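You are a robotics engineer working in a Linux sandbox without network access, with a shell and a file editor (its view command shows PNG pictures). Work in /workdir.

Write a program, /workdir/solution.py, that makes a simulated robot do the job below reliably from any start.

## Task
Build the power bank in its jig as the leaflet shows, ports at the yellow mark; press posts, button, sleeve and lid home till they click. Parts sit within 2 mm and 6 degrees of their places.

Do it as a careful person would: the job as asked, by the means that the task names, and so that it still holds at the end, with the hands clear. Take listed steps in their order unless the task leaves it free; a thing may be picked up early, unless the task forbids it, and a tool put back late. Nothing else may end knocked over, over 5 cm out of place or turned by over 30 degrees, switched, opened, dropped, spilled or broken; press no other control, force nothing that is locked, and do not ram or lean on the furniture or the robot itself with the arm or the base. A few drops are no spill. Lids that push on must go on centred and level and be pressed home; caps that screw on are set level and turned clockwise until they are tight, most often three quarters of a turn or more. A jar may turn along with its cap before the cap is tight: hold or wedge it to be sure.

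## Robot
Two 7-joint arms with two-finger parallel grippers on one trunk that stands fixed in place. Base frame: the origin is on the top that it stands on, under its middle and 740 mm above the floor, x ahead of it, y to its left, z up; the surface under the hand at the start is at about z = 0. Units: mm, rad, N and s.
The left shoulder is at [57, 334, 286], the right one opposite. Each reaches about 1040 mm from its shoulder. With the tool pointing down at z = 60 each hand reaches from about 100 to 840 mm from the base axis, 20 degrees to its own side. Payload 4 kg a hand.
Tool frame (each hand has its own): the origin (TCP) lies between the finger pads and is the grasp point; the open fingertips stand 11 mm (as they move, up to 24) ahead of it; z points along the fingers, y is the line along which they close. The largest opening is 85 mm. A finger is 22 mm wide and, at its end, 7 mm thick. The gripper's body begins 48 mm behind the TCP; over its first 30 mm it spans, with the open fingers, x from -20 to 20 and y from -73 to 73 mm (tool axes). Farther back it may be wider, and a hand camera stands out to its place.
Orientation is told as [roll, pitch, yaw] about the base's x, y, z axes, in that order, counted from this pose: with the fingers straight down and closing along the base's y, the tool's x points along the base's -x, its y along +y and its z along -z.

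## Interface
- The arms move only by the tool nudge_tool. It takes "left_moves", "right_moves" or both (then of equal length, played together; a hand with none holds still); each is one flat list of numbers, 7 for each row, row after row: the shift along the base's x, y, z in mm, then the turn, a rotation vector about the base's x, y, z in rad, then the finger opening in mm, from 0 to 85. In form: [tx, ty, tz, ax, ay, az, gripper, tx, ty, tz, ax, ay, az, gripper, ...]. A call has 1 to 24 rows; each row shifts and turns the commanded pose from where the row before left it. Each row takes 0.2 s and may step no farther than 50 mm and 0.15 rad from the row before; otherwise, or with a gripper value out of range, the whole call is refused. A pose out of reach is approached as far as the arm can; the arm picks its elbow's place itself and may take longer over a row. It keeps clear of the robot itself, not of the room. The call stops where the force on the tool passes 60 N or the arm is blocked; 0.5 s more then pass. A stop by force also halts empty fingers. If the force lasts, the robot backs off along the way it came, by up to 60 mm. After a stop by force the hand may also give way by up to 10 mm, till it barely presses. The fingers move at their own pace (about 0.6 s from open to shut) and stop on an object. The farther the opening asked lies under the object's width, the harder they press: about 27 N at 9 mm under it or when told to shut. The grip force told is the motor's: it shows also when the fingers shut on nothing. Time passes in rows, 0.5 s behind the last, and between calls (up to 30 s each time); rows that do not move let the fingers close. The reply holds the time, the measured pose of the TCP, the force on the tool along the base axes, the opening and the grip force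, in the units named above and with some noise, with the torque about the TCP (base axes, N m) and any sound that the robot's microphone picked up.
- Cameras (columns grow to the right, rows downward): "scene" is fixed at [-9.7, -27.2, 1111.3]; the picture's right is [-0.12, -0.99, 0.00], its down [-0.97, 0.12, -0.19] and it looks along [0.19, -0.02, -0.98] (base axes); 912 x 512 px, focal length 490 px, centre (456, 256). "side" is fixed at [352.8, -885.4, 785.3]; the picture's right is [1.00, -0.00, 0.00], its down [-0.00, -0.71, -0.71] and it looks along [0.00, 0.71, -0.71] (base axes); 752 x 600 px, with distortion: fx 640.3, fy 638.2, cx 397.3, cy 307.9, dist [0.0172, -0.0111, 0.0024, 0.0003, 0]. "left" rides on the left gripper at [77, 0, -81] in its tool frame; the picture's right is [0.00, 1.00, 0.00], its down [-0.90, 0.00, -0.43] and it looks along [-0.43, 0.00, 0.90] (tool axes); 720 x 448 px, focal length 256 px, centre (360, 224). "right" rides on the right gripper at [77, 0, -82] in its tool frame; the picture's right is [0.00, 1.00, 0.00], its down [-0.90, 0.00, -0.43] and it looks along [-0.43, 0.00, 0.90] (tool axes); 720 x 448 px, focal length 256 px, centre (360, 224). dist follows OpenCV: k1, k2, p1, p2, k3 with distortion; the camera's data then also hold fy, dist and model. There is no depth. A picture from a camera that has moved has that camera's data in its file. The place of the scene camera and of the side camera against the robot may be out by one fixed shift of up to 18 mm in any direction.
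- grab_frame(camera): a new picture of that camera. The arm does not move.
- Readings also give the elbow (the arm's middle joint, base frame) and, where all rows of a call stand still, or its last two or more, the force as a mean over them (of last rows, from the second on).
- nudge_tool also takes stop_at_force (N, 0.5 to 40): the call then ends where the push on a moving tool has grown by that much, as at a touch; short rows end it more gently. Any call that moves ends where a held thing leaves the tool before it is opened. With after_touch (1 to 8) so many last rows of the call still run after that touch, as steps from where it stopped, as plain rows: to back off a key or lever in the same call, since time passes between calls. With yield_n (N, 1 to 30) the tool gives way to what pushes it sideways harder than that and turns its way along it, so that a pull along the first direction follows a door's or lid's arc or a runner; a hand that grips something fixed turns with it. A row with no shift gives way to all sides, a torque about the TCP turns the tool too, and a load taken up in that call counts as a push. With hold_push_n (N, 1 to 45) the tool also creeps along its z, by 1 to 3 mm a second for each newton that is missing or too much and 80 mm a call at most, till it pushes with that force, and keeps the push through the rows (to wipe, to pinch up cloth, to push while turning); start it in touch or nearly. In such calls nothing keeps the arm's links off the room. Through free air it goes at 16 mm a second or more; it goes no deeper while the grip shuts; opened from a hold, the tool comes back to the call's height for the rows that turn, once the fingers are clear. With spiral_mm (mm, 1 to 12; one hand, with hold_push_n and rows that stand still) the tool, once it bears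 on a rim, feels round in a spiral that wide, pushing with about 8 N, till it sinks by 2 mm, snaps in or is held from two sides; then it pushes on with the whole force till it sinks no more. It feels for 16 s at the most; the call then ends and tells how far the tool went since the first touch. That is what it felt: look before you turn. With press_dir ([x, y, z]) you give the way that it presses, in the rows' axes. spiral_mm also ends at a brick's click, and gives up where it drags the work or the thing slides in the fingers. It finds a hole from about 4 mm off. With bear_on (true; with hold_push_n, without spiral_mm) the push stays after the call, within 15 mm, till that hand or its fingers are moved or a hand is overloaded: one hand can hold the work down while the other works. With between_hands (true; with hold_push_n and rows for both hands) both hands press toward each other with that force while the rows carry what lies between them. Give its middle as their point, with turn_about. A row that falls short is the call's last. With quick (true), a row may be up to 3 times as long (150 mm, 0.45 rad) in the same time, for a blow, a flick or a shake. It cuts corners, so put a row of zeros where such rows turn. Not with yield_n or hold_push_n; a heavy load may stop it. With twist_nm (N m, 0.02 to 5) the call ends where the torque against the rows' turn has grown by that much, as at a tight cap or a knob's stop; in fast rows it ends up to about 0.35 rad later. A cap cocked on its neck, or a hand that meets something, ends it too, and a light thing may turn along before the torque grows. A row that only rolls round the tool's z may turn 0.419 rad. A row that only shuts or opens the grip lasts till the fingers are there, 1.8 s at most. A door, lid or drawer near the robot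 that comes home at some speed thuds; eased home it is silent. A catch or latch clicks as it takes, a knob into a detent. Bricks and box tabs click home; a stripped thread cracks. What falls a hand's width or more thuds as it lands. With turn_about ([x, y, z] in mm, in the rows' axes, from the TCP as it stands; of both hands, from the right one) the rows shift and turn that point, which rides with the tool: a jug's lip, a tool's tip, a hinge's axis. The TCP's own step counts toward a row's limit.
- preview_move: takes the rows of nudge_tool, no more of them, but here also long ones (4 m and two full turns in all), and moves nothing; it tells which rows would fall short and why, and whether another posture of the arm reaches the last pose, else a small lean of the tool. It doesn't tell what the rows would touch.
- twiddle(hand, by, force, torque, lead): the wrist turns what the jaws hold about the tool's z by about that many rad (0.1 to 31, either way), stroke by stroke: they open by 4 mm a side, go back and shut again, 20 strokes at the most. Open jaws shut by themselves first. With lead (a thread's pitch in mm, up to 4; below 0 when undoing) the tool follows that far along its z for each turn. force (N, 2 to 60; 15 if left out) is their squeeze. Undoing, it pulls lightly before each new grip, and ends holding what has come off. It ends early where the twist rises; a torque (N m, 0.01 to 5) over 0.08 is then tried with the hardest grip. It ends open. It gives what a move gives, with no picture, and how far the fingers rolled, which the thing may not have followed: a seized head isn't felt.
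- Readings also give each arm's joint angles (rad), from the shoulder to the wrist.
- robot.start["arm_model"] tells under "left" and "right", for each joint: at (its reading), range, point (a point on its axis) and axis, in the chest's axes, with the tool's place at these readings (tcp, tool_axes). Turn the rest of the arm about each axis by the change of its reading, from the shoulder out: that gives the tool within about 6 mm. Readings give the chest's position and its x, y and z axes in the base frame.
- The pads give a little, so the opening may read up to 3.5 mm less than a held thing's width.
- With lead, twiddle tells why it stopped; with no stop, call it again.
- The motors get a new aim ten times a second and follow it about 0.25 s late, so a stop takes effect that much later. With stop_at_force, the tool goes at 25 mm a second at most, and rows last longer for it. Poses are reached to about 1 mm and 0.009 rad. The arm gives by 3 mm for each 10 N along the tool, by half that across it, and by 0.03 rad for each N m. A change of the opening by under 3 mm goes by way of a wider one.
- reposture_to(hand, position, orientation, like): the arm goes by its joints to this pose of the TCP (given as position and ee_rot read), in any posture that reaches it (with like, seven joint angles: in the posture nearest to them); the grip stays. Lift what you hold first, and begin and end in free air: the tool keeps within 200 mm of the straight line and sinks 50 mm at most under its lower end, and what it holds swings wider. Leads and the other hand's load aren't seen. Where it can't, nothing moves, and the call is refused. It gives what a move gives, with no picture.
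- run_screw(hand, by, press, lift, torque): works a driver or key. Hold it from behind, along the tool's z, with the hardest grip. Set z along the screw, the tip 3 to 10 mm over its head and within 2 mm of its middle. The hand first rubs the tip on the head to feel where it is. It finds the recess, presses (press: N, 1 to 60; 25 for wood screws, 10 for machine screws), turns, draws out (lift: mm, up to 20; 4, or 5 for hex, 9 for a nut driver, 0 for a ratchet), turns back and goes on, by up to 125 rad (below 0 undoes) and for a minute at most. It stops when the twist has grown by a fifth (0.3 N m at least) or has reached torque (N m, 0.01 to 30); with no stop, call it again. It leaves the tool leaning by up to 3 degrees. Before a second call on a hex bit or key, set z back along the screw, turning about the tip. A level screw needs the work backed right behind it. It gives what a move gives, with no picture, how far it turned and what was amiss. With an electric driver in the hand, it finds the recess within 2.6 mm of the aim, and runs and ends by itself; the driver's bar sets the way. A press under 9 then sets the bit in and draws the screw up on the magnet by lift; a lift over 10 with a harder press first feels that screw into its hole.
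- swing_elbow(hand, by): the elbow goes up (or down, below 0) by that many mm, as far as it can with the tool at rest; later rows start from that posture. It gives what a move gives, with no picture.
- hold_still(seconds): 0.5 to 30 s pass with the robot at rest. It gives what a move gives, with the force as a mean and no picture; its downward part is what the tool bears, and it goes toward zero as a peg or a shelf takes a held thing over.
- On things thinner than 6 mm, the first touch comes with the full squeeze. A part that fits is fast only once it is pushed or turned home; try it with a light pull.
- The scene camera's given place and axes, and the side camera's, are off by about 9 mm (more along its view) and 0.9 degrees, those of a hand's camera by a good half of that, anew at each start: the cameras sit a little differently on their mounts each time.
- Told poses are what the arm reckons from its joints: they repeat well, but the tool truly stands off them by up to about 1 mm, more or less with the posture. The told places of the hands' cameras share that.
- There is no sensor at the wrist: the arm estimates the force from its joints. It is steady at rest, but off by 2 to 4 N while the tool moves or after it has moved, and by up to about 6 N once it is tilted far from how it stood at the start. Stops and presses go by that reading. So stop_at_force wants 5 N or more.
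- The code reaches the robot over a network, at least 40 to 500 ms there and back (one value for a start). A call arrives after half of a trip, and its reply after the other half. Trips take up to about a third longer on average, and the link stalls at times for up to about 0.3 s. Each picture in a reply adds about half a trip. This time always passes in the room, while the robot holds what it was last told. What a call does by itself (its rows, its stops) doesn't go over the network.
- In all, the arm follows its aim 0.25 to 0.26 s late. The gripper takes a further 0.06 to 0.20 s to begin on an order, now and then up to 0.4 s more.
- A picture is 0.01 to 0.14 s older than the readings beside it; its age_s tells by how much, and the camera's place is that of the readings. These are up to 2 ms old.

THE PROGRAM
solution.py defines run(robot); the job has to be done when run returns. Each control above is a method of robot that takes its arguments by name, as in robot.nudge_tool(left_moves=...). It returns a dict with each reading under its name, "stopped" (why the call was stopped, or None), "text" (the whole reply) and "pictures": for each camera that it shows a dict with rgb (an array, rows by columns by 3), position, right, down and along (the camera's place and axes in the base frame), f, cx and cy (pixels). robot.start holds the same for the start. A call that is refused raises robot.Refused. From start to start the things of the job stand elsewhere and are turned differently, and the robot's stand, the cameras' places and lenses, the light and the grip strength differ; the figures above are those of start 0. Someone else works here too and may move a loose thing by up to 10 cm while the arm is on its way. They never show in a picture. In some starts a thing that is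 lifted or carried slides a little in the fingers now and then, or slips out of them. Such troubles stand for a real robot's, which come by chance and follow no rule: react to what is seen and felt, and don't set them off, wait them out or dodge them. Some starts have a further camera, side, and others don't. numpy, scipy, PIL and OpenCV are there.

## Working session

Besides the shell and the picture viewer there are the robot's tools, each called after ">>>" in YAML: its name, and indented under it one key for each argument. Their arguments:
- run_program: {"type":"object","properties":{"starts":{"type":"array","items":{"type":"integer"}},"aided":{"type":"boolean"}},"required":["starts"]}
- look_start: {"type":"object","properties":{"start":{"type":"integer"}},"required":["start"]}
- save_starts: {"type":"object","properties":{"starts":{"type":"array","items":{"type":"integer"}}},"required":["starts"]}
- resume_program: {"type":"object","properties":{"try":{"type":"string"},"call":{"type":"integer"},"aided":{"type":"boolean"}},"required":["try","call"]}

Start 0 reads:
clock: 0.0
left_position: [409.5, 208.9, 303.0]
left_ee_rot: [0.002, 0.002, 0.002]
left_wrist_force: [0.0, 0.0, 0.0]
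left_ft_torque: [0.0, 0.0, 0.0]
left_grip_width: 85.1
left_grasp_force: 0.0
left_joint angles: [-0.611, 0.517, -1.442, 1.665, 0.518, 1.428, 2.246]
left_elbow: [218.8, 455.1, 655.0]
right_position: [431.2, -160.9, 250.8]
right_ee_rot: [-0.002, -0.002, 0.0]
right_wrist_force: [0.0, 0.0, 0.0]
right_ft_torque: [0.0, 0.0, 0.0]
right_grip_width: 85.1
right_grasp_force: 0.0
right_joint angles: [-0.096, 0.379, -0.719, 1.684, 0.269, 1.18, 2.449]
right_elbow: [210.0, -351.0, 678.0]
chest position: [-0.2, 0.1, 285.7]
chest axes: [[1.0, 0.0004, 0.0], [-0.0004, 1.0, 0.0], [0.0, 0.0, 1.0]]
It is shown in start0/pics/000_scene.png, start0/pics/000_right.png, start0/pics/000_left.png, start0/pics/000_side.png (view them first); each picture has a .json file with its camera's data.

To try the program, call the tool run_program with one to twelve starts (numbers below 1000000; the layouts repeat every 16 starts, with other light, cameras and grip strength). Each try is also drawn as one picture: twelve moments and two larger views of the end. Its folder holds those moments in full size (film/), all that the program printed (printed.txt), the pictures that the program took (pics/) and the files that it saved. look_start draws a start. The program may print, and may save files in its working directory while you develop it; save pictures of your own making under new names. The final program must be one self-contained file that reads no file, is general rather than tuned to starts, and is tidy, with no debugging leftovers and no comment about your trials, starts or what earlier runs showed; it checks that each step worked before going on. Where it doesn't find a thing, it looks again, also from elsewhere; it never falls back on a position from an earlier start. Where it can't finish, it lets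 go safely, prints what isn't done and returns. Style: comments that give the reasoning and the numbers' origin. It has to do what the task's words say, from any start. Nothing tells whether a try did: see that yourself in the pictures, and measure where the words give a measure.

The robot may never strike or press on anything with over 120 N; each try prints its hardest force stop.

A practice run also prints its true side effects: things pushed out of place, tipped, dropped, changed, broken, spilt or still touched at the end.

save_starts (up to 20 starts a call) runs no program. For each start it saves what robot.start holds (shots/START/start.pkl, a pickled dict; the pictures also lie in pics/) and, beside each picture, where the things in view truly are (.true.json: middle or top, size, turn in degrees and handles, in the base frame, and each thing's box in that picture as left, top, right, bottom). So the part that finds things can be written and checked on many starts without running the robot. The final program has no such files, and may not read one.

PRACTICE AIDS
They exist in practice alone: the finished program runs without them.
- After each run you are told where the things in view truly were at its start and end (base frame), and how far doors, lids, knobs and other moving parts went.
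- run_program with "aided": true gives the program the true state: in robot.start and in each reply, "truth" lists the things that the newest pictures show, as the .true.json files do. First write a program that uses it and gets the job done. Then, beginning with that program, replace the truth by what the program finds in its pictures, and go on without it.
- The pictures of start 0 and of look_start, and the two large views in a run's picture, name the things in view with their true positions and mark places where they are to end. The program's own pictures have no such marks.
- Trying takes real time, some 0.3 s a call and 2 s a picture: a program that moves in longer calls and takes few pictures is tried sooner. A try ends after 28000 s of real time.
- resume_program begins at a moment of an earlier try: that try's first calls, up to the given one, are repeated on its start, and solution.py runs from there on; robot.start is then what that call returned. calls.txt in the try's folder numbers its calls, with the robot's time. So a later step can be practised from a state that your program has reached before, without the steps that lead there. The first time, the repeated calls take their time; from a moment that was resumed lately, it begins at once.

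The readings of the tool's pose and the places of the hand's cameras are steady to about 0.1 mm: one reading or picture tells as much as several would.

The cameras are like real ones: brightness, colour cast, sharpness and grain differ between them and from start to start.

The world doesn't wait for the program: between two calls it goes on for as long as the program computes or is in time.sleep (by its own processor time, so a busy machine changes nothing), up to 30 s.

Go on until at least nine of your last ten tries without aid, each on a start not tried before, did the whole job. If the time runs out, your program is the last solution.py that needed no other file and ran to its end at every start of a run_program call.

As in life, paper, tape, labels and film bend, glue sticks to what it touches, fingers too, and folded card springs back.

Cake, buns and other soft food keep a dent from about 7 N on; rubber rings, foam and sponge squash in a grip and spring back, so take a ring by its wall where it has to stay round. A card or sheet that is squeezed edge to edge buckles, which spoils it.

```bash
cd /workdir; ls -laR . | head -50; cat start0/pics/*.json; nproc; free -g; python3 -V; python3 -c "import cv2,scipy,numpy;print(cv2.__version__,scipy.__version__,numpy.__version__)"
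```

```text
.:
total 16
drwxr-xr-x  4 agent agent 4096 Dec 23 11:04 .
drwxr-xr-x 22 root  root  4096 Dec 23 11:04 ..
drwxr-xr-x  2 agent agent 4096 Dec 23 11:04 pics
drwxr-xr-x  3 agent agent 4096 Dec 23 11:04 start0

./pics:
total 8
drwxr-xr-x 2 agent agent 4096 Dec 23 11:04 .
drwxr-xr-x 4 agent agent 4096 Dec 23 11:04 ..

./start0:
total 12
drwxr-xr-x 3 agent agent 4096 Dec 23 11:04 .
drwxr-xr-x 4 agent agent 4096 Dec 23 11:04 ..
drwxr-xr-x 2 agent agent 4096 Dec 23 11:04 pics

./start0/pics:
total 2028
drwxr-xr-x 2 agent agent   4096 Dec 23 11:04 .
drwxr-xr-x 3 agent agent   4096 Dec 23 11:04 ..
-rw-r--r-- 1 agent agent    190 Jan  1  1970 000_left.json
-rw-r--r-- 1 agent agent 438404 Jan  1  1970 000_left.png
-rw-r--r-- 1 agent agent    192 Jan  1  1970 000_right.json
-rw-r--r-- 1 agent agent 430479 Jan  1  1970 000_right.png
-rw-r--r-- 1 agent agent    195 Jan  1  1970 000_scene.json
-rw-r--r-- 1 agent agent 613426 Jan  1  1970 000_scene.png
-rw-r--r-- 1 agent agent    271 Jan  1  1970 000_side.json
-rw-r--r-- 1 agent agent 557462 Jan  1  1970 000_side.png
{"position": [332.0, 209.1, 384.2], "right": [-0.0021, 1.0, 0.0025], "down": [0.903, 0.0008, 0.4297], "along": [0.4297, 0.0032, -0.903], "f": 255.7, "cx": 360.0, "cy": 224.0, "age_s": 0.068}{"position": [353.9, -160.0, 332.0], "right": [-0.0003, 1.0, 0.0001], "down": [0.9021, 0.0002, 0.4317], "along": [0.4317, 0.0002, -0.9021], "f": 255.7, "cx": 360.0, "cy": 224.0, "age_s": 0.09}{"position": [-9.7, -27.2, 1111.3], "right": [-0.119, -0.9929, 0.0], "down": [-0.9739, 0.1168, -0.1944], "along": [0.1931, -0.0231, -0.9809], "f": 489.8, "cx": 456.0, "cy": 256.0, "age_s": 0.098}{"position": [352.8, -885.4, 785.3], "right": [1.0, -0.0027, 0.0], "down": [-0.0019, -0.7061, -0.7081], "along": [0.0019, 0.7081, -0.7061], "f":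 640.3, "cx": 397.3, "cy": 307.9, "fy": 638.2, "dist": [0.0172, -0.0111, 0.0024, 0.0003, 0], "model": "radial", "age_s": 0.066}2
               total        used        free      shared  buff/cache   available
Mem:               3           0           3           0           0           3
Swap:              0           0           0
Python 3.13.15
4.12.0 1.16.1 2.3.5
```

View /workdir/start0/pics/000_scene.png

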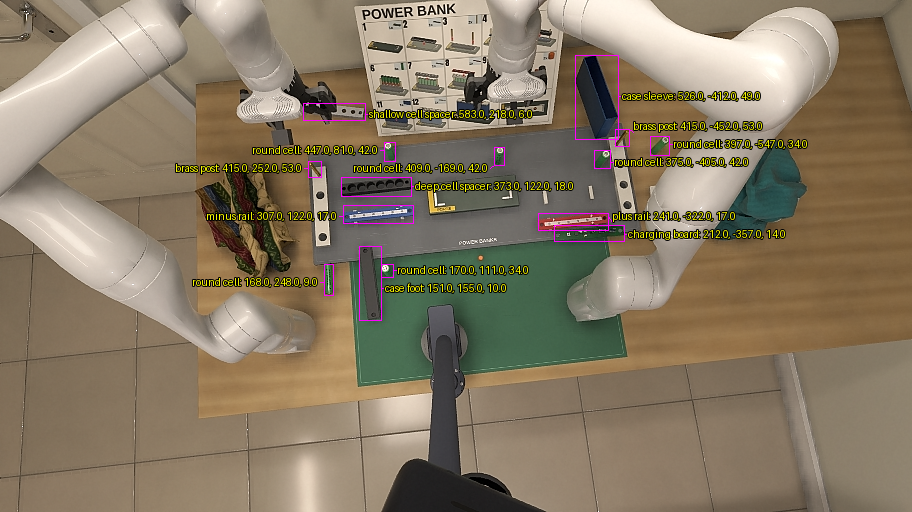

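View /workdir/start0/pics/000_right.png

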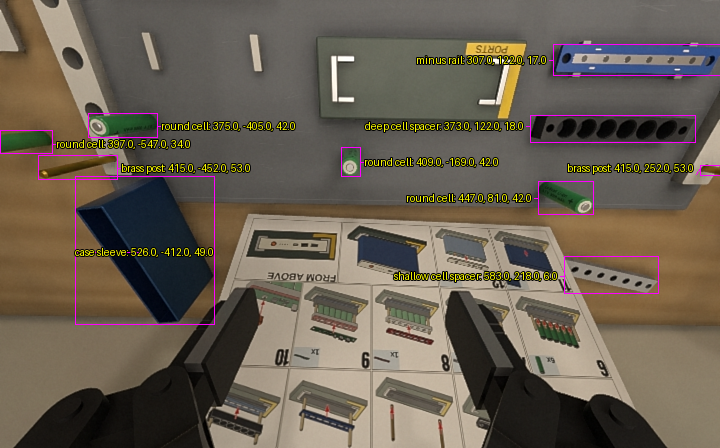

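View /workdir/start0/pics/000_left.png

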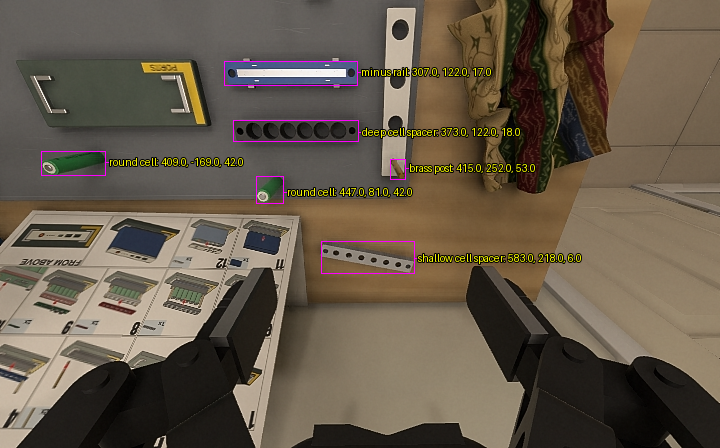

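View /workdir/start0/pics/000_side.png

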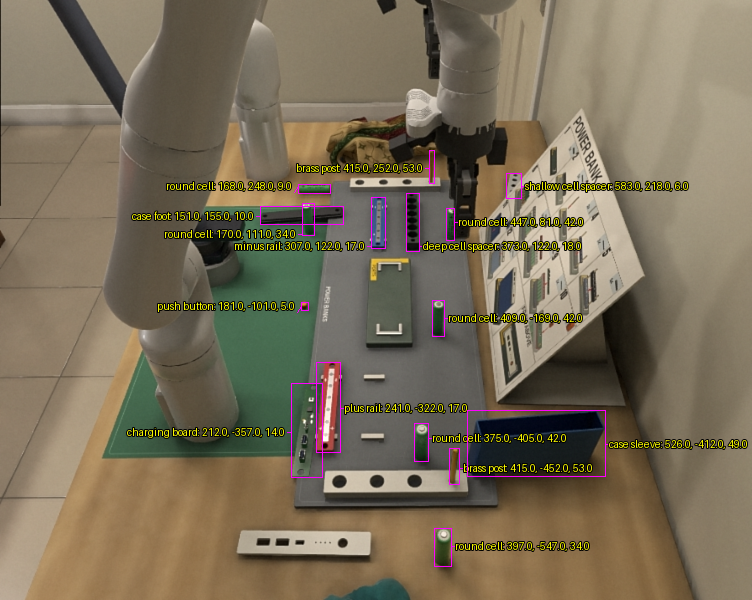

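>>> save_starts:
  starts: [0,1,2,3,4,5,6,7,8,9,10,11,12,13,14,15]

```text
shots/0: start.pkl, pics/000_scene.true.json, pics/000_right.true.json, pics/000_left.true.json, pics/000_side.true.json
shots/1: start.pkl, pics/000_scene.true.json, pics/000_right.true.json, pics/000_left.true.json, pics/000_side.true.json
shots/2: start.pkl, pics/000_scene.true.json, pics/000_right.true.json, pics/000_left.true.json, pics/000_side.true.json
shots/3: start.pkl, pics/000_scene.true.json, pics/000_right.true.json, pics/000_left.true.json, pics/000_side.true.json
shots/4: start.pkl, pics/000_scene.true.json, pics/000_right.true.json, pics/000_left.true.json, pics/000_side.true.json
shots/5: start.pkl, pics/000_scene.true.json, pics/000_right.true.json, pics/000_left.true.json, pics/000_side.true.json
shots/6: start.pkl, pics/000_scene.true.json, pics/000_right.true.json, pics/000_left.true.json, pics/000_side.true.json
shots/7: start.pkl, pics/000_scene.true.json, pics/000_right.true.json, pics/000_left.true.json, pics/000_side.true.json
shots/8: start.pkl, pics/000_scene.true.json, pics/000_right.true.json, pics/000_left.true.json, pics/000_side.true.json
shots/9: start.pkl, pics/000_scene.true.json, pics/000_right.true.json, pics/000_left.true.json, pics/000_side.true.json
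shots/10: start.pkl, pics/000_scene.true.json, pics/000_right.true.json, pics/000_left.true.json, pics/000_side.true.json
shots/11: start.pkl, pics/000_scene.true.json, pics/000_right.true.json, pics/000_left.true.json, pics/000_side.true.json
shots/12: start.pkl, pics/000_scene.true.json, pics/000_right.true.json, pics/000_left.true.json, pics/000_side.true.json
shots/13: start.pkl, pics/000_scene.true.json, pics/000_right.true.json, pics/000_left.true.json, pics/000_side.true.json
shots/14: start.pkl, pics/000_scene.true.json, pics/000_right.true.json, pics/000_left.true.json, pics/000_side.true.json
shots/15: start.pkl, pics/000_scene.true.json, pics/000_right.true.json, pics/000_left.true.json, pics/000_side.true.json
```

```bash
cd /workdir; ls -R shots | head -40; cat shots/0/pics/*scene.true.json
```

```text
shots:
0
1
10
11
12
13
14
15
2
3
4
5
6
7
8
9

shots/0:
pics
start.pkl

shots/0/pics:
000_left.json
000_left.png
000_left.true.json
000_right.json
000_right.png
000_right.true.json
000_scene.json
000_scene.png
000_scene.true.json
000_side.json
000_side.png
000_side.true.json

shots/1:
pics
start.pkl

{"time_s": 0.0, "things": [{"name": "case foot", "centre": [151.0, 155.0, 10.0], "size": [166.0, 30.0, 10.0], "yaw": -177.0, "tilt": 3, "foot_top_z": [0.0, 20.0], "box": [359, 246, 381, 320]}, {"name": "minus rail", "centre": [307.0, 122.0, 17.0], "size": [160.0, 24.0, 5.0], "yaw": -90.0, "tilt": 0, "foot_top_z": [15.0, 20.0], "box": [343, 205, 413, 223]}, {"name": "deep cell spacer", "centre": [373.0, 122.0, 18.0], "size": [160.0, 24.0, 20.0], "yaw": -90.0, "tilt": 0, "foot_top_z": [8.0, 28.0], "box": [341, 177, 411, 196]}, {"name": "shallow cell spacer", "centre": [583.0, 218.0, 6.0], "size": [160.0, 24.0, 12.0], "yaw": -103.0, "tilt": 0, "foot_top_z": [0.0, 12.0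], "box": [303, 103, 365, 120]}, {"name": "plus rail", "centre": [241.0, -322.0, 17.0], "size": [160.0, 24.0, 5.0], "yaw": -90.0, "tilt": 0, "foot_top_z": [15.0, 20.0], "box": [538, 213, 608, 230]}, {"name": "charging board", "centre": [212.0, -357.0, 14.0], "size": [160.0, 24.0, 13.0], "yaw": 88.0, "tilt": 0, "foot_top_z": [8.0, 21.0], "box": [554, 225, 624, 241]}, {"name": "round cell", "centre": [168.0, 248.0, 9.0], "size": [18.0, 18.0, 67.0], "yaw": 90.0, "tilt": 90, "foot_top_z": [-2.0, 20.0], "box": [324, 264, 333, 295]}, {"name": "round cell", "centre": [447.0, 81.0, 42.0], "size": [18.0, 18.0, 67.0], "yaw": -7.0, "tilt": 0, "foot_top_z": [8.0, 75.0], "box": [384, 142, 395, 161]}, {"name": "round cell", "centre": [170.0, 111.0, 34.0], "size": [18.0, 18.0, 67.0], "yaw": -153.0, "tilt": 0, "foot_top_z": [0.0, 67.0], "box": [381, 264, 393, 277]}, {"name": "round cell", "centre": [375.0, -405.0, 42.0], "size": [18.0, 18.0, 67.0], "yaw": 142.0, "tilt": 0, "foot_top_z": [8.0, 75.0], "box": [594, 150, 610, 168]}, {"name": "round cell", "centre": [397.0, -547.0, 34.0], "size": [18.0, 18.0, 67.0], "yaw": 110.0, "tilt": 0, "foot_top_z": [0.0, 67.0], "box": [650, 136, 669, 155]}, {"name": "round cell", "centre": [409.0, -169.0, 42.0], "size": [18.0, 18.0, 67.0], "yaw": -97.0, "tilt": 0, "foot_top_z": [8.0, 75.0], "box": [494, 147, 504, 165]}, {"name": "brass post", "centre": [415.0, 252.0, 53.0], "size": [8.0, 8.0, 89.0], "yaw": -90.0, "tilt": 0, "foot_top_z": [8.0, 97.0], "box": [308, 161, 321, 177]}, {"name": "brass post", "centre": [415.0, -452.0, 53.0], "size": [8.0, 8.0, 89.0], "yaw": -90.0, "tilt": 0, "foot_top_z": [8.0, 97.0], "box": [615, 129, 629, 146]}, {"name": "push button", "centre": [181.0, -101.0, 5.0], "size": [10.0, 10.0, 10.0], "yaw": 18.0, "tilt": 0, "foot_top_z":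 [0.0, 11.0]}, {"name": "case sleeve", "centre": [526.0, -412.0, 49.0], "size": [166.0, 30.0, 88.0], "yaw": 8.0, "tilt": 3, "foot_top_z": [0.0, 98.0], "box": [575, 55, 618, 139]}]}
```

```bash
cd /workdir; cat > dump.py <<'E'
import json,glob,sys,pickle
for s in map(int,sys.argv[1:]):
    seen={}
    for f in glob.glob(f'shots/{s}/pics/*.true.json'):
        for t in json.load(open(f))['things']:
            seen[(t['name'],tuple(t['centre']))]=t
    print('---',s)
    for k in sorted(seen):
        t=seen[k]; print(f"{t['name']:20s}",[int(x) for x in t['centre']],t['yaw'],t['tilt'],t['foot_top_z'],{a:b for a,b in t.items() if a not in('name','centre','size','yaw','tilt','foot_top_z','box')} or '', t['size'] if s==1 else '')
E
python3 dump.py 1 2 3 4 5; python3 -c "
import pickle
d=pickle.load(open('shots/0/start.pkl','rb'))
for k,v in d.items():
    if k!='pictures': print(k,v)
print({k:v for k,v in d['pictures']['left'].items() if k!='rgb'})
"
```

```text
--- 1
brass post           [465, -352, 53] -90.0 0 [8.0, 97.0]  [8.0, 8.0, 89.0]
brass post           [465, 352, 53] -90.0 0 [8.0, 97.0]  [8.0, 8.0, 89.0]
case foot            [243, 241, 12] 10.0 5 [0.0, 24.0]  [166.0, 30.0, 10.0]
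case sleeve          [402, -279, 52] -11.0 0 [8.0, 96.0]  [166.0, 30.0, 88.0]
charging board       [249, -426, 6] -176.0 0 [0.0, 13.0]  [160.0, 24.0, 13.0]
deep cell spacer     [423, 222, 18] -90.0 0 [8.0, 28.0]  [160.0, 24.0, 20.0]
minus rail           [357, 222, 17] -90.0 0 [15.0, 20.0]  [160.0, 24.0, 5.0]
plus rail            [291, -222, 17] -90.0 0 [15.0, 20.0]  [160.0, 24.0, 5.0]
push button          [219, 97, 5] 147.0 0 [0.0, 11.0]  [10.0, 10.0, 10.0]
round cell           [259, 112, 42] 124.0 0 [8.0, 75.0]  [18.0, 18.0, 67.0]
round cell           [305, 131, 42] -81.0 0 [8.0, 75.0]  [18.0, 18.0, 67.0]
round cell           [322, 425, 9] 179.0 90 [-2.0, 20.0]  [18.0, 18.0, 67.0]
round cell           [393, -415, 34] 152.0 0 [0.0, 67.0]  [18.0, 18.0, 67.0]
round cell           [455, -96, 42] 171.0 0 [8.0, 75.0]  [18.0, 18.0, 67.0]
round cell           [607, -335, 34] -157.0 0 [0.0, 67.0]  [18.0, 18.0, 67.0]
shallow cell spacer  [482, 228, 14] 89.0 0 [8.0, 20.0]  [160.0, 24.0, 12.0]
--- 2
brass post           [415, -302, 53] -90.0 0 [8.0, 97.0]  
brass post           [415, 402, 53] -90.0 0 [8.0, 97.0]  
case foot            [241, 272, 13] -90.0 0 [8.0, 18.0]  
case sleeve          [454, -43, 52] 96.0 0 [8.0, 96.0]  
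charging board       [183, -81, 11] -100.0 10 [0.0, 21.0]  
deep cell spacer     [454, 458, 12] -177.0 90 [0.0, 24.0]  
minus rail           [307, 272, 17] -90.0 0 [15.0, 20.0]  
plus rail            [241, -172, 17] -90.0 0 [15.0, 20.0]  
push button          [224, 111, 13] 72.0 0 [8.0, 19.0]  
round cell           [172, 234, 34] -70.0 0 [0.0, 67.0]  
round cell           [207, 385, 42] 120.0 0 [8.0, 75.0]  
round cell           [224, 427, 42] 125.0 0 [8.0, 75.0]  
round cell           [333, -111, 42] 58.0 0 [8.0, 75.0]  
round cell           [411, -361, 34] -171.0 0 [0.0, 67.0]  
round cell           [449, -261, 42] -173.0 0 [8.0, 75.0]  
shallow cell spacer  [439, 272, 14] -90.0 0 [8.0, 20.0]  
--- 3
brass post           [465, -352, 53] -90.0 0 [8.0, 97.0]  
brass post           [465, 352, 53] -90.0 0 [8.0, 97.0]  
case foot            [291, 222, 13] -90.0 0 [8.0, 18.0]  
case sleeve          [185, -26, 15] 80.0 90 [0.0, 30.0]  
charging board       [281, -424, 6] -22.0 0 [0.0, 13.0]  
deep cell spacer     [423, 222, 18] -90.0 0 [8.0, 28.0]  
minus rail           [357, 222, 17] -90.0 0 [15.0, 20.0]  
plus rail            [291, -222, 17] -90.0 0 [15.0, 20.0]  
push button          [318, -117, 13] -135.0 0 [8.0, 19.0]  
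round cell           [199, -332, 34] 171.0 0 [0.0, 67.0]  
round cell           [205, 155, 34] -170.0 0 [0.0, 67.0]  
round cell           [423, -419, 34] 4.0 0 [0.0, 67.0]  
round cell           [501, -364, 42] 83.0 0 [8.0, 75.0]  
round cell           [502, 75, 42] 176.0 0 [8.0, 75.0]  
round cell           [647, 300, 34] 169.0 0 [0.0, 67.0]  
shallow cell spacer  [489, 222, 14] -90.0 0 [8.0, 20.0]  
--- 4
brass post           [465, -352, 53] -90.0 0 [8.0, 97.0]  
brass post           [465, 352, 53] -90.0 0 [8.0, 97.0]  
case foot            [291, 222, 13] -90.0 0 [8.0, 18.0]  
case sleeve          [602, -375, 44] -91.0 0 [0.0, 88.0]  
charging board       [263, -55, 14] -118.0 0 [8.0, 21.0]  
deep cell spacer     [224, 217, 10] -95.0 0 [0.0, 20.0]  
minus rail           [357, 222, 17] -90.0 0 [15.0, 20.0]  
plus rail            [291, -222, 17] -90.0 0 [15.0, 20.0]  
push button          [190, 51, 5] -64.0 0 [0.0, 11.0]  
round cell           [182, 207, 34] 87.0 0 [0.0, 67.0]  
round cell           [221, -315, 34] 127.0 0 [0.0, 67.0]  
round cell           [438, 258, 42] 10.0 0 [8.0, 75.0]  
round cell           [446, -444, 34] -159.0 0 [0.0, 67.0]  
round cell           [473, 195, 42] -169.0 0 [8.0, 75.0]  
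round cell           [574, -246, 34] 38.0 0 [0.0, 67.0]  
shallow cell spacer  [541, 309, 12] 118.0 7 [0.0, 24.0]  
--- 5
brass post           [465, -352, 53] -90.0 0 [8.0, 97.0]  
brass post           [465, 352, 53] -90.0 0 [8.0, 97.0]  
case foot            [195, 15, 5] 84.0 0 [0.0, 10.0]  
case sleeve          [546, -310, 50] 61.0 7 [0.0, 100.0]  
charging board       [254, -276, 14] -97.0 0 [8.0, 21.0]  
deep cell spacer     [212, 235, 10] -106.0 0 [0.0, 20.0]  
minus rail           [357, 222, 17] -90.0 0 [15.0, 20.0]  
plus rail            [291, -222, 17] -90.0 0 [15.0, 20.0]  
push button          [290, 18, 13] -122.0 0 [8.0, 19.0]  
round cell           [171, -292, 34] 55.0 0 [0.0, 67.0]  
round cell           [210, 362, 9] 80.0 90 [-2.0, 20.0]  
round cell           [405, -193, 42] 5.0 0 [8.0, 75.0]  
round cell           [452, -177, 42] 29.0 0 [8.0, 75.0]  
round cell           [515, 290, 42] 82.0 0 [8.0, 75.0]  
round cell           [628, 293, 34] -62.0 0 [0.0, 67.0]  
shallow cell spacer  [465, 141, 14] -89.0 0 [8.0, 20.0]  
stopped None
text clock: 0.0
left_position: [409.5, 208.9, 303.0]
left_ee_rot: [0.002, 0.002, 0.002]
left_wrist_force: [0.0, 0.0, 0.0]
left_ft_torque: [0.0, 0.0, 0.0]
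left_grip_width: 85.1
left_grasp_force: 0.0
left_joint angles: [-0.611, 0.517, -1.442, 1.665, 0.518, 1.428, 2.246]
left_elbow: [218.8, 455.1, 655.0]
right_position: [431.2, -160.9, 250.8]
right_ee_rot: [-0.002, -0.002, 0.0]
right_wrist_force: [0.0, 0.0, 0.0]
right_ft_torque: [0.0, 0.0, 0.0]
right_grip_width: 85.1
right_grasp_force: 0.0
right_joint angles: [-0.096, 0.379, -0.719, 1.684, 0.269, 1.18, 2.449]
right_elbow: [210.0, -351.0, 678.0]
chest position: [-0.2, 0.1, 285.7]
chest axes: [[1.0, 0.0004, 0.0], [-0.0004, 1.0, 0.0], [0.0, 0.0, 1.0]]
clock 0.0
left_position [409.5, 208.9, 303.0]
left_ee_rot [0.002, 0.002, 0.002]
left_wrist_force [0.0, 0.0, 0.0]
left_ft_torque [0.0, 0.0, 0.0]
left_grip_width 85.1
left_grasp_force 0.0
left_joint angles [-0.611, 0.517, -1.442, 1.665, 0.518, 1.428, 2.246]
left_elbow [218.8, 455.1, 655.0]
right_position [431.2, -160.9, 250.8]
right_ee_rot [-0.002, -0.002, 0.0]
right_wrist_force [0.0, 0.0, 0.0]
right_ft_torque [0.0, 0.0, 0.0]
right_grip_width 85.1
right_grasp_force 0.0
right_joint angles [-0.096, 0.379, -0.719, 1.684, 0.269, 1.18, 2.449]
right_elbow [210.0, -351.0, 678.0]
chest position [-0.2, 0.1, 285.7]
chest axes [[1.0, 0.0004, 0.0], [-0.0004, 1.0, 0.0], [0.0, 0.0, 1.0]]
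arm_model {'left': {'at': [-0.61156, 0.51627, -1.44251, 1.66504, 0.51749, 1.42698, 2.24589], 'range': [[-3.05433, 3.05433], [-2.19911, 2.19911], [-3.05433, 3.05433], [0.03491, 2.53073], [-3.05433, 3.05433], [-2.04204, 2.04204], [-3.05433, 3.05433]], 'point': [[60.0, 330.0, -128.3], [56.9, 334.4, 0.0], [138.3, 399.2, 183.0], [219.3, 455.0, 369.1], [344.4, 290.4, 342.1], [409.9, 208.6, 326.7], [409.6, 208.7, 159.3]], 'axis': [[0.0, 0.0, -1.0], [-0.5742, 0.8187, 0.0], [0.4041, 0.2834, 0.8697], [0.6327, 0.6001, -0.4895], [0.6197, -0.7714, -0.1447], [0.7796, 0.6263, 0.0], [-0.0009, 0.0011, -1.0]], 'slides': [False, False, False, False, False, False, False], 'tcp': [409.5, 208.8, 17.2], 'tool_axes': [[-1.0, -0.0016, 0.0009], [-0.0016, 1.0, 0.0011], [-0.0009, 0.0011, -1.0]]}, 'right': {'at': [-0.09582, 0.37856, -0.7196, 1.68337, 0.26896, 1.18002, 2.44922], 'range': [[-3.05433, 3.05433], [-2.19911, 2.19911], [-3.05433, 3.05433], [0.03491, 2.53073], [-3.05433, 3.05433], [-2.04204, 2.04204], [-3.05433, 3.05433]], 'point': [[60.0, -330.0, -128.3], [59.5, -335.4, 0.0], [136.3, -349.1, 195.5], [210.2, -351.4, 392.6], [355.3, -223.4, 314.8], [430.7, -160.8, 274.5], [430.9, -161.0, 107.0]], 'axis': [[0.0, 0.0, 1.0], [0.0957, 0.9954, 0.0], [-0.3679, 0.0354, -0.9292], [-0.5377, 0.8072, 0.2436], [-0.7125, -0.5895, 0.3806], [-0.6381, 0.7699, -0.0022], [-0.0017, 0.0015, 1.0]], 'slides': [False, False, False, False, False, False, False], 'tcp': [431.1, -161.2, -35.0], 'tool_axes': [[-1.0, 0.0003, -0.0017], [0.0003, 1.0, -0.0015], [0.0017, -0.0015, -1.0]]}}
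{'position': array([332. , 209.1, 384.2]), 'right': array([-0.0021,  1.    ,  0.0025]), 'down': array([9.030e-01, 8.000e-04, 4.297e-01]), 'along': array([ 0.4297,  0.0032, -0.903 ]), 'f': 255.7, 'cx': 360.0, 'cy': 224.0, 'age_s': 0.068}
```

```bash
cd /workdir; python3 -c "
from PIL import Image
for k in range(2):
    M=Image.new('RGB',(1824,2048))
    for i in range(8):
        M.paste(Image.open(f'shots/{k*8+i}/pics/000_scene.png'),((i%2)*912,(i//2)*512))
    M.save(f'/tmp/m{k}.jpg',quality=90)
"
```

```text
(no output)
```

View /tmp/m0.jpg

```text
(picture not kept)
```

View /tmp/m1.jpg

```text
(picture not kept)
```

```bash
cd /workdir; python3 dump.py 6 7 8 9 10 11 12 13 14 15 | grep -v -e "rail" | sed 's/  */ /g; s/\.0//g; s/, /,/g' | awk '/^---/{printf "\n%s: ",$0; next}{printf "%s | ",$0}' | sed 's/round cell/c/g; s/brass post/p/g; s/cell spacer//g; s/charging //g; s/case //g; s/push //g'; grep -il lid shots/*/pics/*true.json
```

```text
--- 6: p [465,-352,53] -90 0 [8,97]  | p [465,352,53] -90 0 [8,97]  | foot [206,202,10] -1 3 [0,20]  | sleeve [301,-37,52] -85 0 [8,96]  | board [481,-430,6] 160 0 [0,13]  | deep  [423,222,18] -90 0 [8,28]  | button [474,105,13] 31 0 [8,19]  | c [159,-269,9] 70 90 [-3,22]  | c [191,281,34] -92 0 [0,67]  | c [211,66,34] -155 0 [0,67]  | c [221,-314,9] -91 90 [-2,20]  | c [293,424,9] 178 90 [-4,22]  | c [486,-300,42] 40 0 [8,75]  | shallow  [547,321,11] 66 7 [0,23]  | 
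--- 7: p [365,-352,53] -90 0 [8,97]  | p [365,352,53] -90 0 [8,97]  | foot [191,222,13] -90 0 [8,18]  | sleeve [390,-182,52] -96 0 [8,96]  | board [133,-57,11] -70 8 [0,23]  | deep  [323,222,18] -90 0 [8,28]  | button [305,-201,13] -20 0 [8,19]  | c [73,222,34] -9 0 [0,67]  | c [123,427,9] -180 90 [-4,22]  | c [252,-146,42] -49 0 [8,75]  | c [300,-159,42] 91 0 [8,75]  | c [464,279,9] 87 90 [-4,22]  | c [549,-304,34] -60 0 [0,67]  | shallow  [389,222,14] -90 0 [8,20]  | 
--- 8: p [465,-352,53] -90 0 [8,97]  | p [465,352,53] -90 0 [8,97]  | foot [208,236,10] 0 4 [0,20]  | sleeve [489,-222,52] -90 0 [8,96]  | board [315,-61,14] -91 0 [8,21]  | deep  [243,8,14] -90 23 [0,28]  | button [568,-244,5] -53 0 [0,11]  | c [138,-250,34] -153 0 [0,67]  | c [299,188,42] 30 0 [8,75]  | c [401,-232,42] -103 0 [8,75]  | c [424,-154,42] -69 0 [8,75]  | c [461,63,42] 51 0 [8,75]  | c [471,259,42] 118 0 [8,75]  | shallow  [588,324,6] -102 0 [0,12]  | 
--- 9: p [465,-352,53] -90 0 [8,97]  | p [465,352,53] -90 0 [8,97]  | foot [638,319,5] -66 0 [0,10]  | sleeve [489,-222,52] -90 0 [8,96]  | board [234,-24,12] -126 6 [0,24]  | deep  [466,57,18] 85 0 [8,28]  | button [488,-104,13] -178 0 [8,19]  | c [209,-154,34] -149 0 [0,67]  | c [299,152,42] -135 0 [8,75]  | c [306,432,10] -178 89 [0,19]  | c [385,-445,34] -13 0 [0,67]  | c [496,301,42] -114 0 [8,75]  | c [589,-331,34] 125 0 [0,67]  | shallow  [177,207,6] 94 0 [0,12]  | 
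--- 10: p [415,-452,53] -90 0 [8,97]  | p [415,252,53] -90 0 [8,97]  | foot [141,60,5] 85 0 [0,10]  | sleeve [439,-322,52] -90 0 [8,96]  | board [392,-503,6] 177 0 [0,13]  | deep  [373,122,18] -90 0 [8,28]  | button [267,-55,13] 81 0 [8,19]  | c [118,-176,34] -121 0 [0,67]  | c [156,209,34] -104 0 [0,67]  | c [321,-232,42] 99 0 [8,75]  | c [391,-198,42] -176 0 [8,75]  | c [461,329,34] -87 0 [0,67]  | c [583,233,34] 30 0 [0,67]  | shallow  [520,170,11] -8 4 [0,22]  | 
--- 11: p [365,-302,53] -90 0 [8,97]  | p [365,402,53] -90 0 [8,97]  | foot [191,272,13] -90 0 [8,18]  | sleeve [389,-172,52] -90 0 [8,96]  | board [257,-172,21] -90 0 [15,28]  | deep  [377,152,18] 98 0 [8,28]  | button [180,-8,13] 89 0 [8,19]  | c [89,-234,34] -150 0 [0,67]  | c [120,-129,34] -135 0 [0,67]  | c [321,197,42] -157 0 [8,75]  | c [394,-401,34] -69 0 [0,67]  | c [399,330,42] -110 0 [8,75]  | c [418,404,42] 100 0 [8,75]  | shallow  [84,113,6] -95 0 [0,12]  | 
--- 12: p [415,-302,53] -90 0 [8,97]  | p [415,402,53] -90 0 [8,97]  | foot [213,288,13] 47 0 [8,18]  | sleeve [549,-307,44] 79 0 [0,88]  | board [161,-139,11] -52 4 [0,22]  | deep  [202,49,18] -31 6 [0,35]  | button [454,-124,13] 147 0 [8,19]  | c [171,165,34] -31 0 [0,67]  | c [240,133,42] 77 0 [8,75]  | c [244,-367,34] 103 0 [0,67]  | c [291,-103,42] 11 0 [8,75]  | c [396,297,42] -13 0 [8,75]  | c [410,-27,42] 16 0 [8,75]  | shallow  [578,358,6] -136 0 [0,12]  | 
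--- 13: p [465,-352,53] -90 0 [8,97]  | p [465,352,53] -90 0 [8,97]  | foot [242,335,12] -21 5 [0,24]  | sleeve [569,-300,49] 50 4 [0,98]  | board [234,-322,6] -92 0 [0,13]  | deep  [204,-8,10] -99 0 [0,20]  | button [339,-234,13] 162 0 [8,19]  | c [208,241,34] 45 0 [0,67]  | c [212,-211,34] -37 0 [0,67]  | c [301,-440,34] 102 0 [0,67]  | c [448,202,42] 53 0 [8,75]  | c [458,-85,42] -10 0 [8,75]  | c [630,289,34] 114 0 [0,67]  | shallow  [489,222,14] -90 0 [8,20]  | 
--- 14: p [415,-302,53] -90 0 [8,97]  | p [415,402,53] -90 0 [8,97]  | foot [179,249,10] -117 6 [0,21]  | sleeve [532,-232,49] 174 3 [0,98]  | board [449,38,14] 92 0 [8,21]  | deep  [373,272,18] -90 0 [8,28]  | button [468,-27,13] -82 0 [8,19]  | c [187,396,34] 66 0 [0,67]  | c [231,-365,34] -100 0 [0,67]  | c [241,101,42] 57 0 [8,75]  | c [360,-254,42] -150 0 [8,75]  | c [467,-293,42] 161 0 [8,75]  | c [584,351,34] 132 0 [0,67]  | shallow  [439,272,14] -90 0 [8,20]  | 
--- 15: p [465,-352,53] -90 0 [8,97]  | p [465,352,53] -90 0 [8,97]  | foot [250,76,13] 33 6 [0,25]  | sleeve [244,-71,51] -148 5 [0,102]  | board [401,-231,18] 37 4 [8,29]  | deep  [423,222,18] -90 0 [8,28]  | button [549,309,5] -121 0 [0,11]  | c [196,-397,34] 142 0 [0,67]  | c [221,278,34] 52 0 [0,67]  | c [233,-190,34] 101 0 [0,67]  | c [241,339,34] -38 0 [0,67]  | c [352,422,9] 2 90 [-3,21]  | c [624,-348,34] -168 0 [0,67]  | shallow  [489,222,14] -90 0 [8,20]  | 
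```

```bash
cd /workdir; cat > tri.py <<'E'
import json,numpy as np
def cam(p): 
    return json.load(open(p))
def ray(c,u,v):
    d=np.array(c['along'])+np.array(c['right'])*(u-c['cx'])/c['f']+np.array(c['down'])*(v-c['cy'])/c.get('fy',c['f'])
    return np.array(c['position']),d/np.linalg.norm(d)
def onz(c,u,v,z):
    o,d=ray(c,u,v); return o+d*(z-o[2])/d[2]
def tri(*rs):
    A=sum(np.eye(3)-np.outer(d,d) for o,d in rs); b=sum((np.eye(3)-np.outer(d,d))@o for o,d in rs)
    return np.linalg.solve(A,b)
if __name__=='__main__':
    s=cam('start0/pics/000_scene.json'); t=cam('start0/pics/000_side.json'); r=cam('start0/pics/000_right.json'); l=cam('start0/pics/000_left.json')
    print(tri(ray(s,354,6),ray(t,582,109)), tri(ray(s,552,123),ray(t,497,404)), onz(s,378,135,0))
    print(tri(ray(r,318,38),ray(t,367,345)),tri(ray(r,526,41),ray(l,190,64)),tri(ray(r,515,118),ray(l,207,125)))
E
python3 tri.py
```

```text
[661.43864458  89.4056379  277.66161432] [ 500.52094765 -320.12531356   21.20393495] [529.51618984  99.26897678   0.        ]
[ 301.50097851 -202.35658209   21.70099118] [294.98500597   5.81600858  22.88513966] [364.61821537  10.57054773  27.32669365]
```

```bash
cd /workdir; cat > base0.py <<'E'
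import numpy as np, time, pickle, cv2
from scipy.spatial.transform import Rotation as Rot
R0=np.diag([-1.,1,-1])
def rpy(r,p,y): return Rot.from_euler('xyz',[r,p,y]).as_matrix()@R0
class B:
    def __init__(s,robot):
        s.r=robot; s.last=robot.start; s.grip={h:min(85,s.last[h+'_grip_width']) for h in('left','right')}; s.pics=[]
    def pose(s,h):
        return np.array(s.last[h+'_position']), rpy(*s.last[h+'_ee_rot'])
    def go(s,h,p=None,R=None,g=None,step=45,n=None,**kw):
        p0,Ra=s.pose(h)
        p=p0 if p is None else np.array(p,float); R=Ra if R is None else R
        if g is not None: s.grip[h]=g
        rv=Rot.from_matrix(R@Ra.T).as_rotvec(); d=p-p0
        n=n or int(max(1,np.ceil(np.linalg.norm(d)/step),np.ceil(np.linalg.norm(rv)/.14)))
        row=[*(d/n),*(rv/n),s.grip[h]]
        while n>0:
            k=min(n,24); n-=k
            s.last=s.r.nudge_tool(**{h+'_moves':[float(x) for x in row]*k},**kw)
            if s.last['stopped']: print('STOP',s.last['stopped']); break
        return s.last
    def pic(s,c,tag=''):
        r=s.r.grab_frame(camera=c); p=dict(r['pictures'][c]); p['tag']=tag; p['cam']=c; p['truth']=r.get('truth'); p['read']={k:v for k,v in r.items() if k not in('pictures','truth')}; s.pics.append(p); return p
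    def save(s): pickle.dump(s.pics,open('pics.pkl','wb'))
E
cat base0.py > solution.py; cat >> solution.py <<'E'
def run(robot):
    b=B(robot)
    print([x for x in dir(robot) if not x.startswith('_')])
    print(robot.start.get('truth'))
    t=time.time()
    r=b.go('left',[350,450,330],rpy(0,0,0))
    print(time.time()-t,r['text'],list(r['pictures']),r.keys())
    R=rpy(0,-.57,0); nrm=np.array([-.85,0,.53])
    for u in (.25,.58,.9):
        for y in (-240,-110,20):
            c=np.array([500+161*u,y,21+257*u])+nrm*160
            t=time.time()
            b.go('right',c-R@[77,0,-82],R); t1=time.time(); p=b.pic('right'); print(t1-t,time.time()-t1,b.last['right_position'],c-R@[77,0,-82])
    print(p['read'])
    b.save()
E
```

```text
(no output)
```

>>> run_program:
  starts: [0]
  aided: true

```text
start 0: the program ran to its end; ended at 20 s after 19 calls; force stops 0; side effects: none; picture: runs/002_start0/film.png
truly, at the start (base frame, mm): case foot middle [151.0, 155.0, 10.0], turned -177.0 degrees; minus rail middle [307.0, 122.0, 17.0], turned -90.0 degrees; deep cell spacer middle [373.0, 122.0, 18.0], turned -90.0 degrees; shallow cell spacer middle [583.0, 218.0, 6.0], turned -103.0 degrees; plus rail middle [241.0, -322.0, 17.0], turned -90.0 degrees; charging board middle [212.0, -357.0, 14.0], turned 88.0 degrees; round cell middle [168.0, 248.0, 9.0], turned 90.0 degrees; round cell middle [447.0, 81.0, 42.0], turned -7.0 degrees; round cell middle [170.0, 111.0, 34.0], turned -153.0 degrees; round cell middle [375.0, -405.0, 42.0], turned 142.0 degrees; round cell middle [397.0, -547.0, 34.0], turned 110.0 degrees; round cell middle [409.0, -169.0, 42.0], turned -97.0 degrees; brass post middle [415.0, 252.0, 53.0], turned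 -90.0 degrees; brass post middle [415.0, -452.0, 53.0], turned -90.0 degrees; push button middle [181.0, -101.0, 5.0], turned 18.0 degrees; case sleeve middle [526.0, -412.0, 49.0], turned 8.0 degrees
truly, at the end (base frame, mm): case foot middle [151.0, 155.0, 10.0], turned -177.0 degrees; minus rail middle [307.0, 122.0, 17.0], turned -90.0 degrees; deep cell spacer middle [373.0, 122.0, 18.0], turned -90.0 degrees; shallow cell spacer middle [583.0, 218.0, 6.0], turned -103.0 degrees; plus rail middle [241.0, -322.0, 17.0], turned -90.0 degrees; charging board middle [212.0, -357.0, 14.0], turned 88.0 degrees; round cell middle [168.0, 248.0, 9.0], turned 90.0 degrees; round cell middle [447.0, 81.0, 42.0], turned -7.0 degrees; round cell middle [170.0, 111.0, 34.0], turned -153.0 degrees; round cell middle [375.0, -405.0, 42.0], turned 142.0 degrees; round cell middle [397.0, -547.0, 34.0], turned 110.0 degrees; round cell middle [409.0, -169.0, 42.0], turned -97.0 degrees; brass post middle [415.0, 252.0, 53.0], turned -90.0 degrees; brass post middle [415.0, -452.0, 53.0], turned -90.0 degrees; push button middle [181.0, -101.0, 5.0], turned 18.0 degrees; case sleeve middle [526.0, -412.0, 49.0], turned 8.0 degrees
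8.0, 97.0]}, {'name': 'push button', 'centre': [181.0, -101.0, 5.0], 'size': [10.0, 10.0, 10.0], 'yaw': 18.0, 'tilt': 0, 'foot_top_z': [0.0, 11.0]}, {'name': 'case sleeve', 'centre': [526.0, -412.0, 49.0], 'size': [166.0, 30.0, 88.0], 'yaw': 8.0, 'tilt': 3, 'foot_top_z': [0.0, 98.0]}]
1.0934677124023438 clock: 1.8
left_position: [349.3, 450.4, 330.1]
left_ee_rot: [-0.005, -0.002, 0.002]
left_wrist_force: [-0.4, -1.8, 0.9]
left_ft_torque: [0.21, -0.28, -0.19]
left_grip_width: 85.1
left_grasp_force: 0.0
left_joint angles: [-1.496, 0.668, -1.881, 1.744, 0.628, 1.62, 2.714]
left_elbow: [65.0, 586.0, 620.0]
right_position: [431.1, -160.9, 250.7]
right_ee_rot: [-0.002, -0.002, 0.0]
right_wrist_force: [0.0, -0.1, -0.1]
right_ft_torque: [-0.08, -0.01, -0.01]
right_grip_width: 85.1
right_grasp_force: 0.0
right_joint angles: [-0.096, 0.379, -0.719, 1.682, 0.269, 1.18, 2.449]
right_elbow: [210.0, -351.0, 678.0]
left joints allow a turn about the tool's z of: [0.698, -6.283]
chest position: [-0.2, 0.1, 285.7]
chest axes: [[1.0, 0.0001, 0.0], [-0.0001, 1.0, 0.0], [0.0, 0.0, 1.0]] [] dict_keys(['stopped', 'text', 'clock', 'left_position', 'left_ee_rot', 'left_wrist_force', 'left_ft_torque', 'left_grip_width', 'left_grasp_force', 'left_joint angles', 'left_elbow', 'right_position', 'right_ee_rot', 'right_wrist_force', 'right_ft_torque', 'right_grip_width', 'right_grasp_force', 'right_joint angles', 'right_elbow', "left joints allow a turn about the tool's z of", 'chest position', 'chest axes', 'truth', 'pictures'])
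1.6324164867401123 0.8557376861572266 [513.1, -240.0, 142.2] [ 513.32620308 -240.          142.56578779]
0.905296802520752 0.5308787822723389 [513.5, -110.7, 143.8] [ 513.32620308 -110.          142.56578779]
0.667323112487793 0.6108400821685791 [513.3, 20.3, 141.5] [513.32620308  20.         142.56578779]
1.407031536102295 0.7275063991546631 [566.0, -239.1, 227.8] [ 566.45620308 -240.          227.37578779]
0.6350772380828857 0.5026922225952148 [566.8, -109.9, 227.7] [ 566.45620308 -110.          227.37578779]
1.1231167316436768 0.5916173458099365 [567.4, 18.0, 228.0] [566.45620308  20.         227.37578779]
1.053844690322876 0.7492554187774658 [617.4, -240.5, 309.8] [ 617.97620308 -240.          309.61578779]
0.6825160980224609 0.5894961357116699 [618.4, -109.3, 309.5] [ 617.97620308 -110.          309.61578779]
0.7520856857299805 0.5594069957733154 [618.2, 19.9, 309.4] [617.97620308  20.         309.61578779]
{'stopped': None, 'text': 'taken', 'taken': ''}
```

```bash
cd /workdir; ls runs/002_start0 runs/002_start0/pics; cat runs/002_start0/calls.txt | head -5; cat > mont.py <<'E'
import sys,cv2,numpy as np
def mont(ims,cols,out,scale=1):
    h=max(i.shape[0] for i in ims); w=max(i.shape[1] for i in ims); rows=-(-len(ims)//cols)
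    M=np.zeros((rows*h,cols*w,3),np.uint8)
    for k,i in enumerate(ims): M[k//cols*h:k//cols*h+i.shape[0],k%cols*w:k%cols*w+i.shape[1]]=i
    if scale!=1: M=cv2.resize(M,None,fx=scale,fy=scale,interpolation=cv2.INTER_AREA if scale<1 else cv2.INTER_CUBIC)
    cv2.imwrite(out,M[...,::-1])
E
python3 -c "
import pickle; from mont import *
P=pickle.load(open('runs/002_start0/pics.pkl','rb'))
mont([p['rgb'][::-1,::-1][100:,60:660] for p in P[::-1]],3,'/tmp/a.png')
"
```

```text
runs/002_start0:
calls.txt
film
film.png
pics
pics.pkl
printed.txt
solution.py

runs/002_start0/pics:
000_left.json
000_left.png
000_right.json
000_right.png
000_scene.json
000_scene.png
000_side.json
000_side.png
004_right.json
004_right.png
006_right.json
006_right.png
008_right.json
008_right.png
011_right.json
011_right.png
013_right.json
013_right.png
015_right.json
015_right.png
018_right.json
018_right.png
020_right.json
020_right.png
022_right.json
022_right.png
1 1.8 s nudge_tool
2 5.1 s nudge_tool
3 5.2 s grab_frame
4 7.2 s nudge_tool
5 7.3 s grab_frame
```

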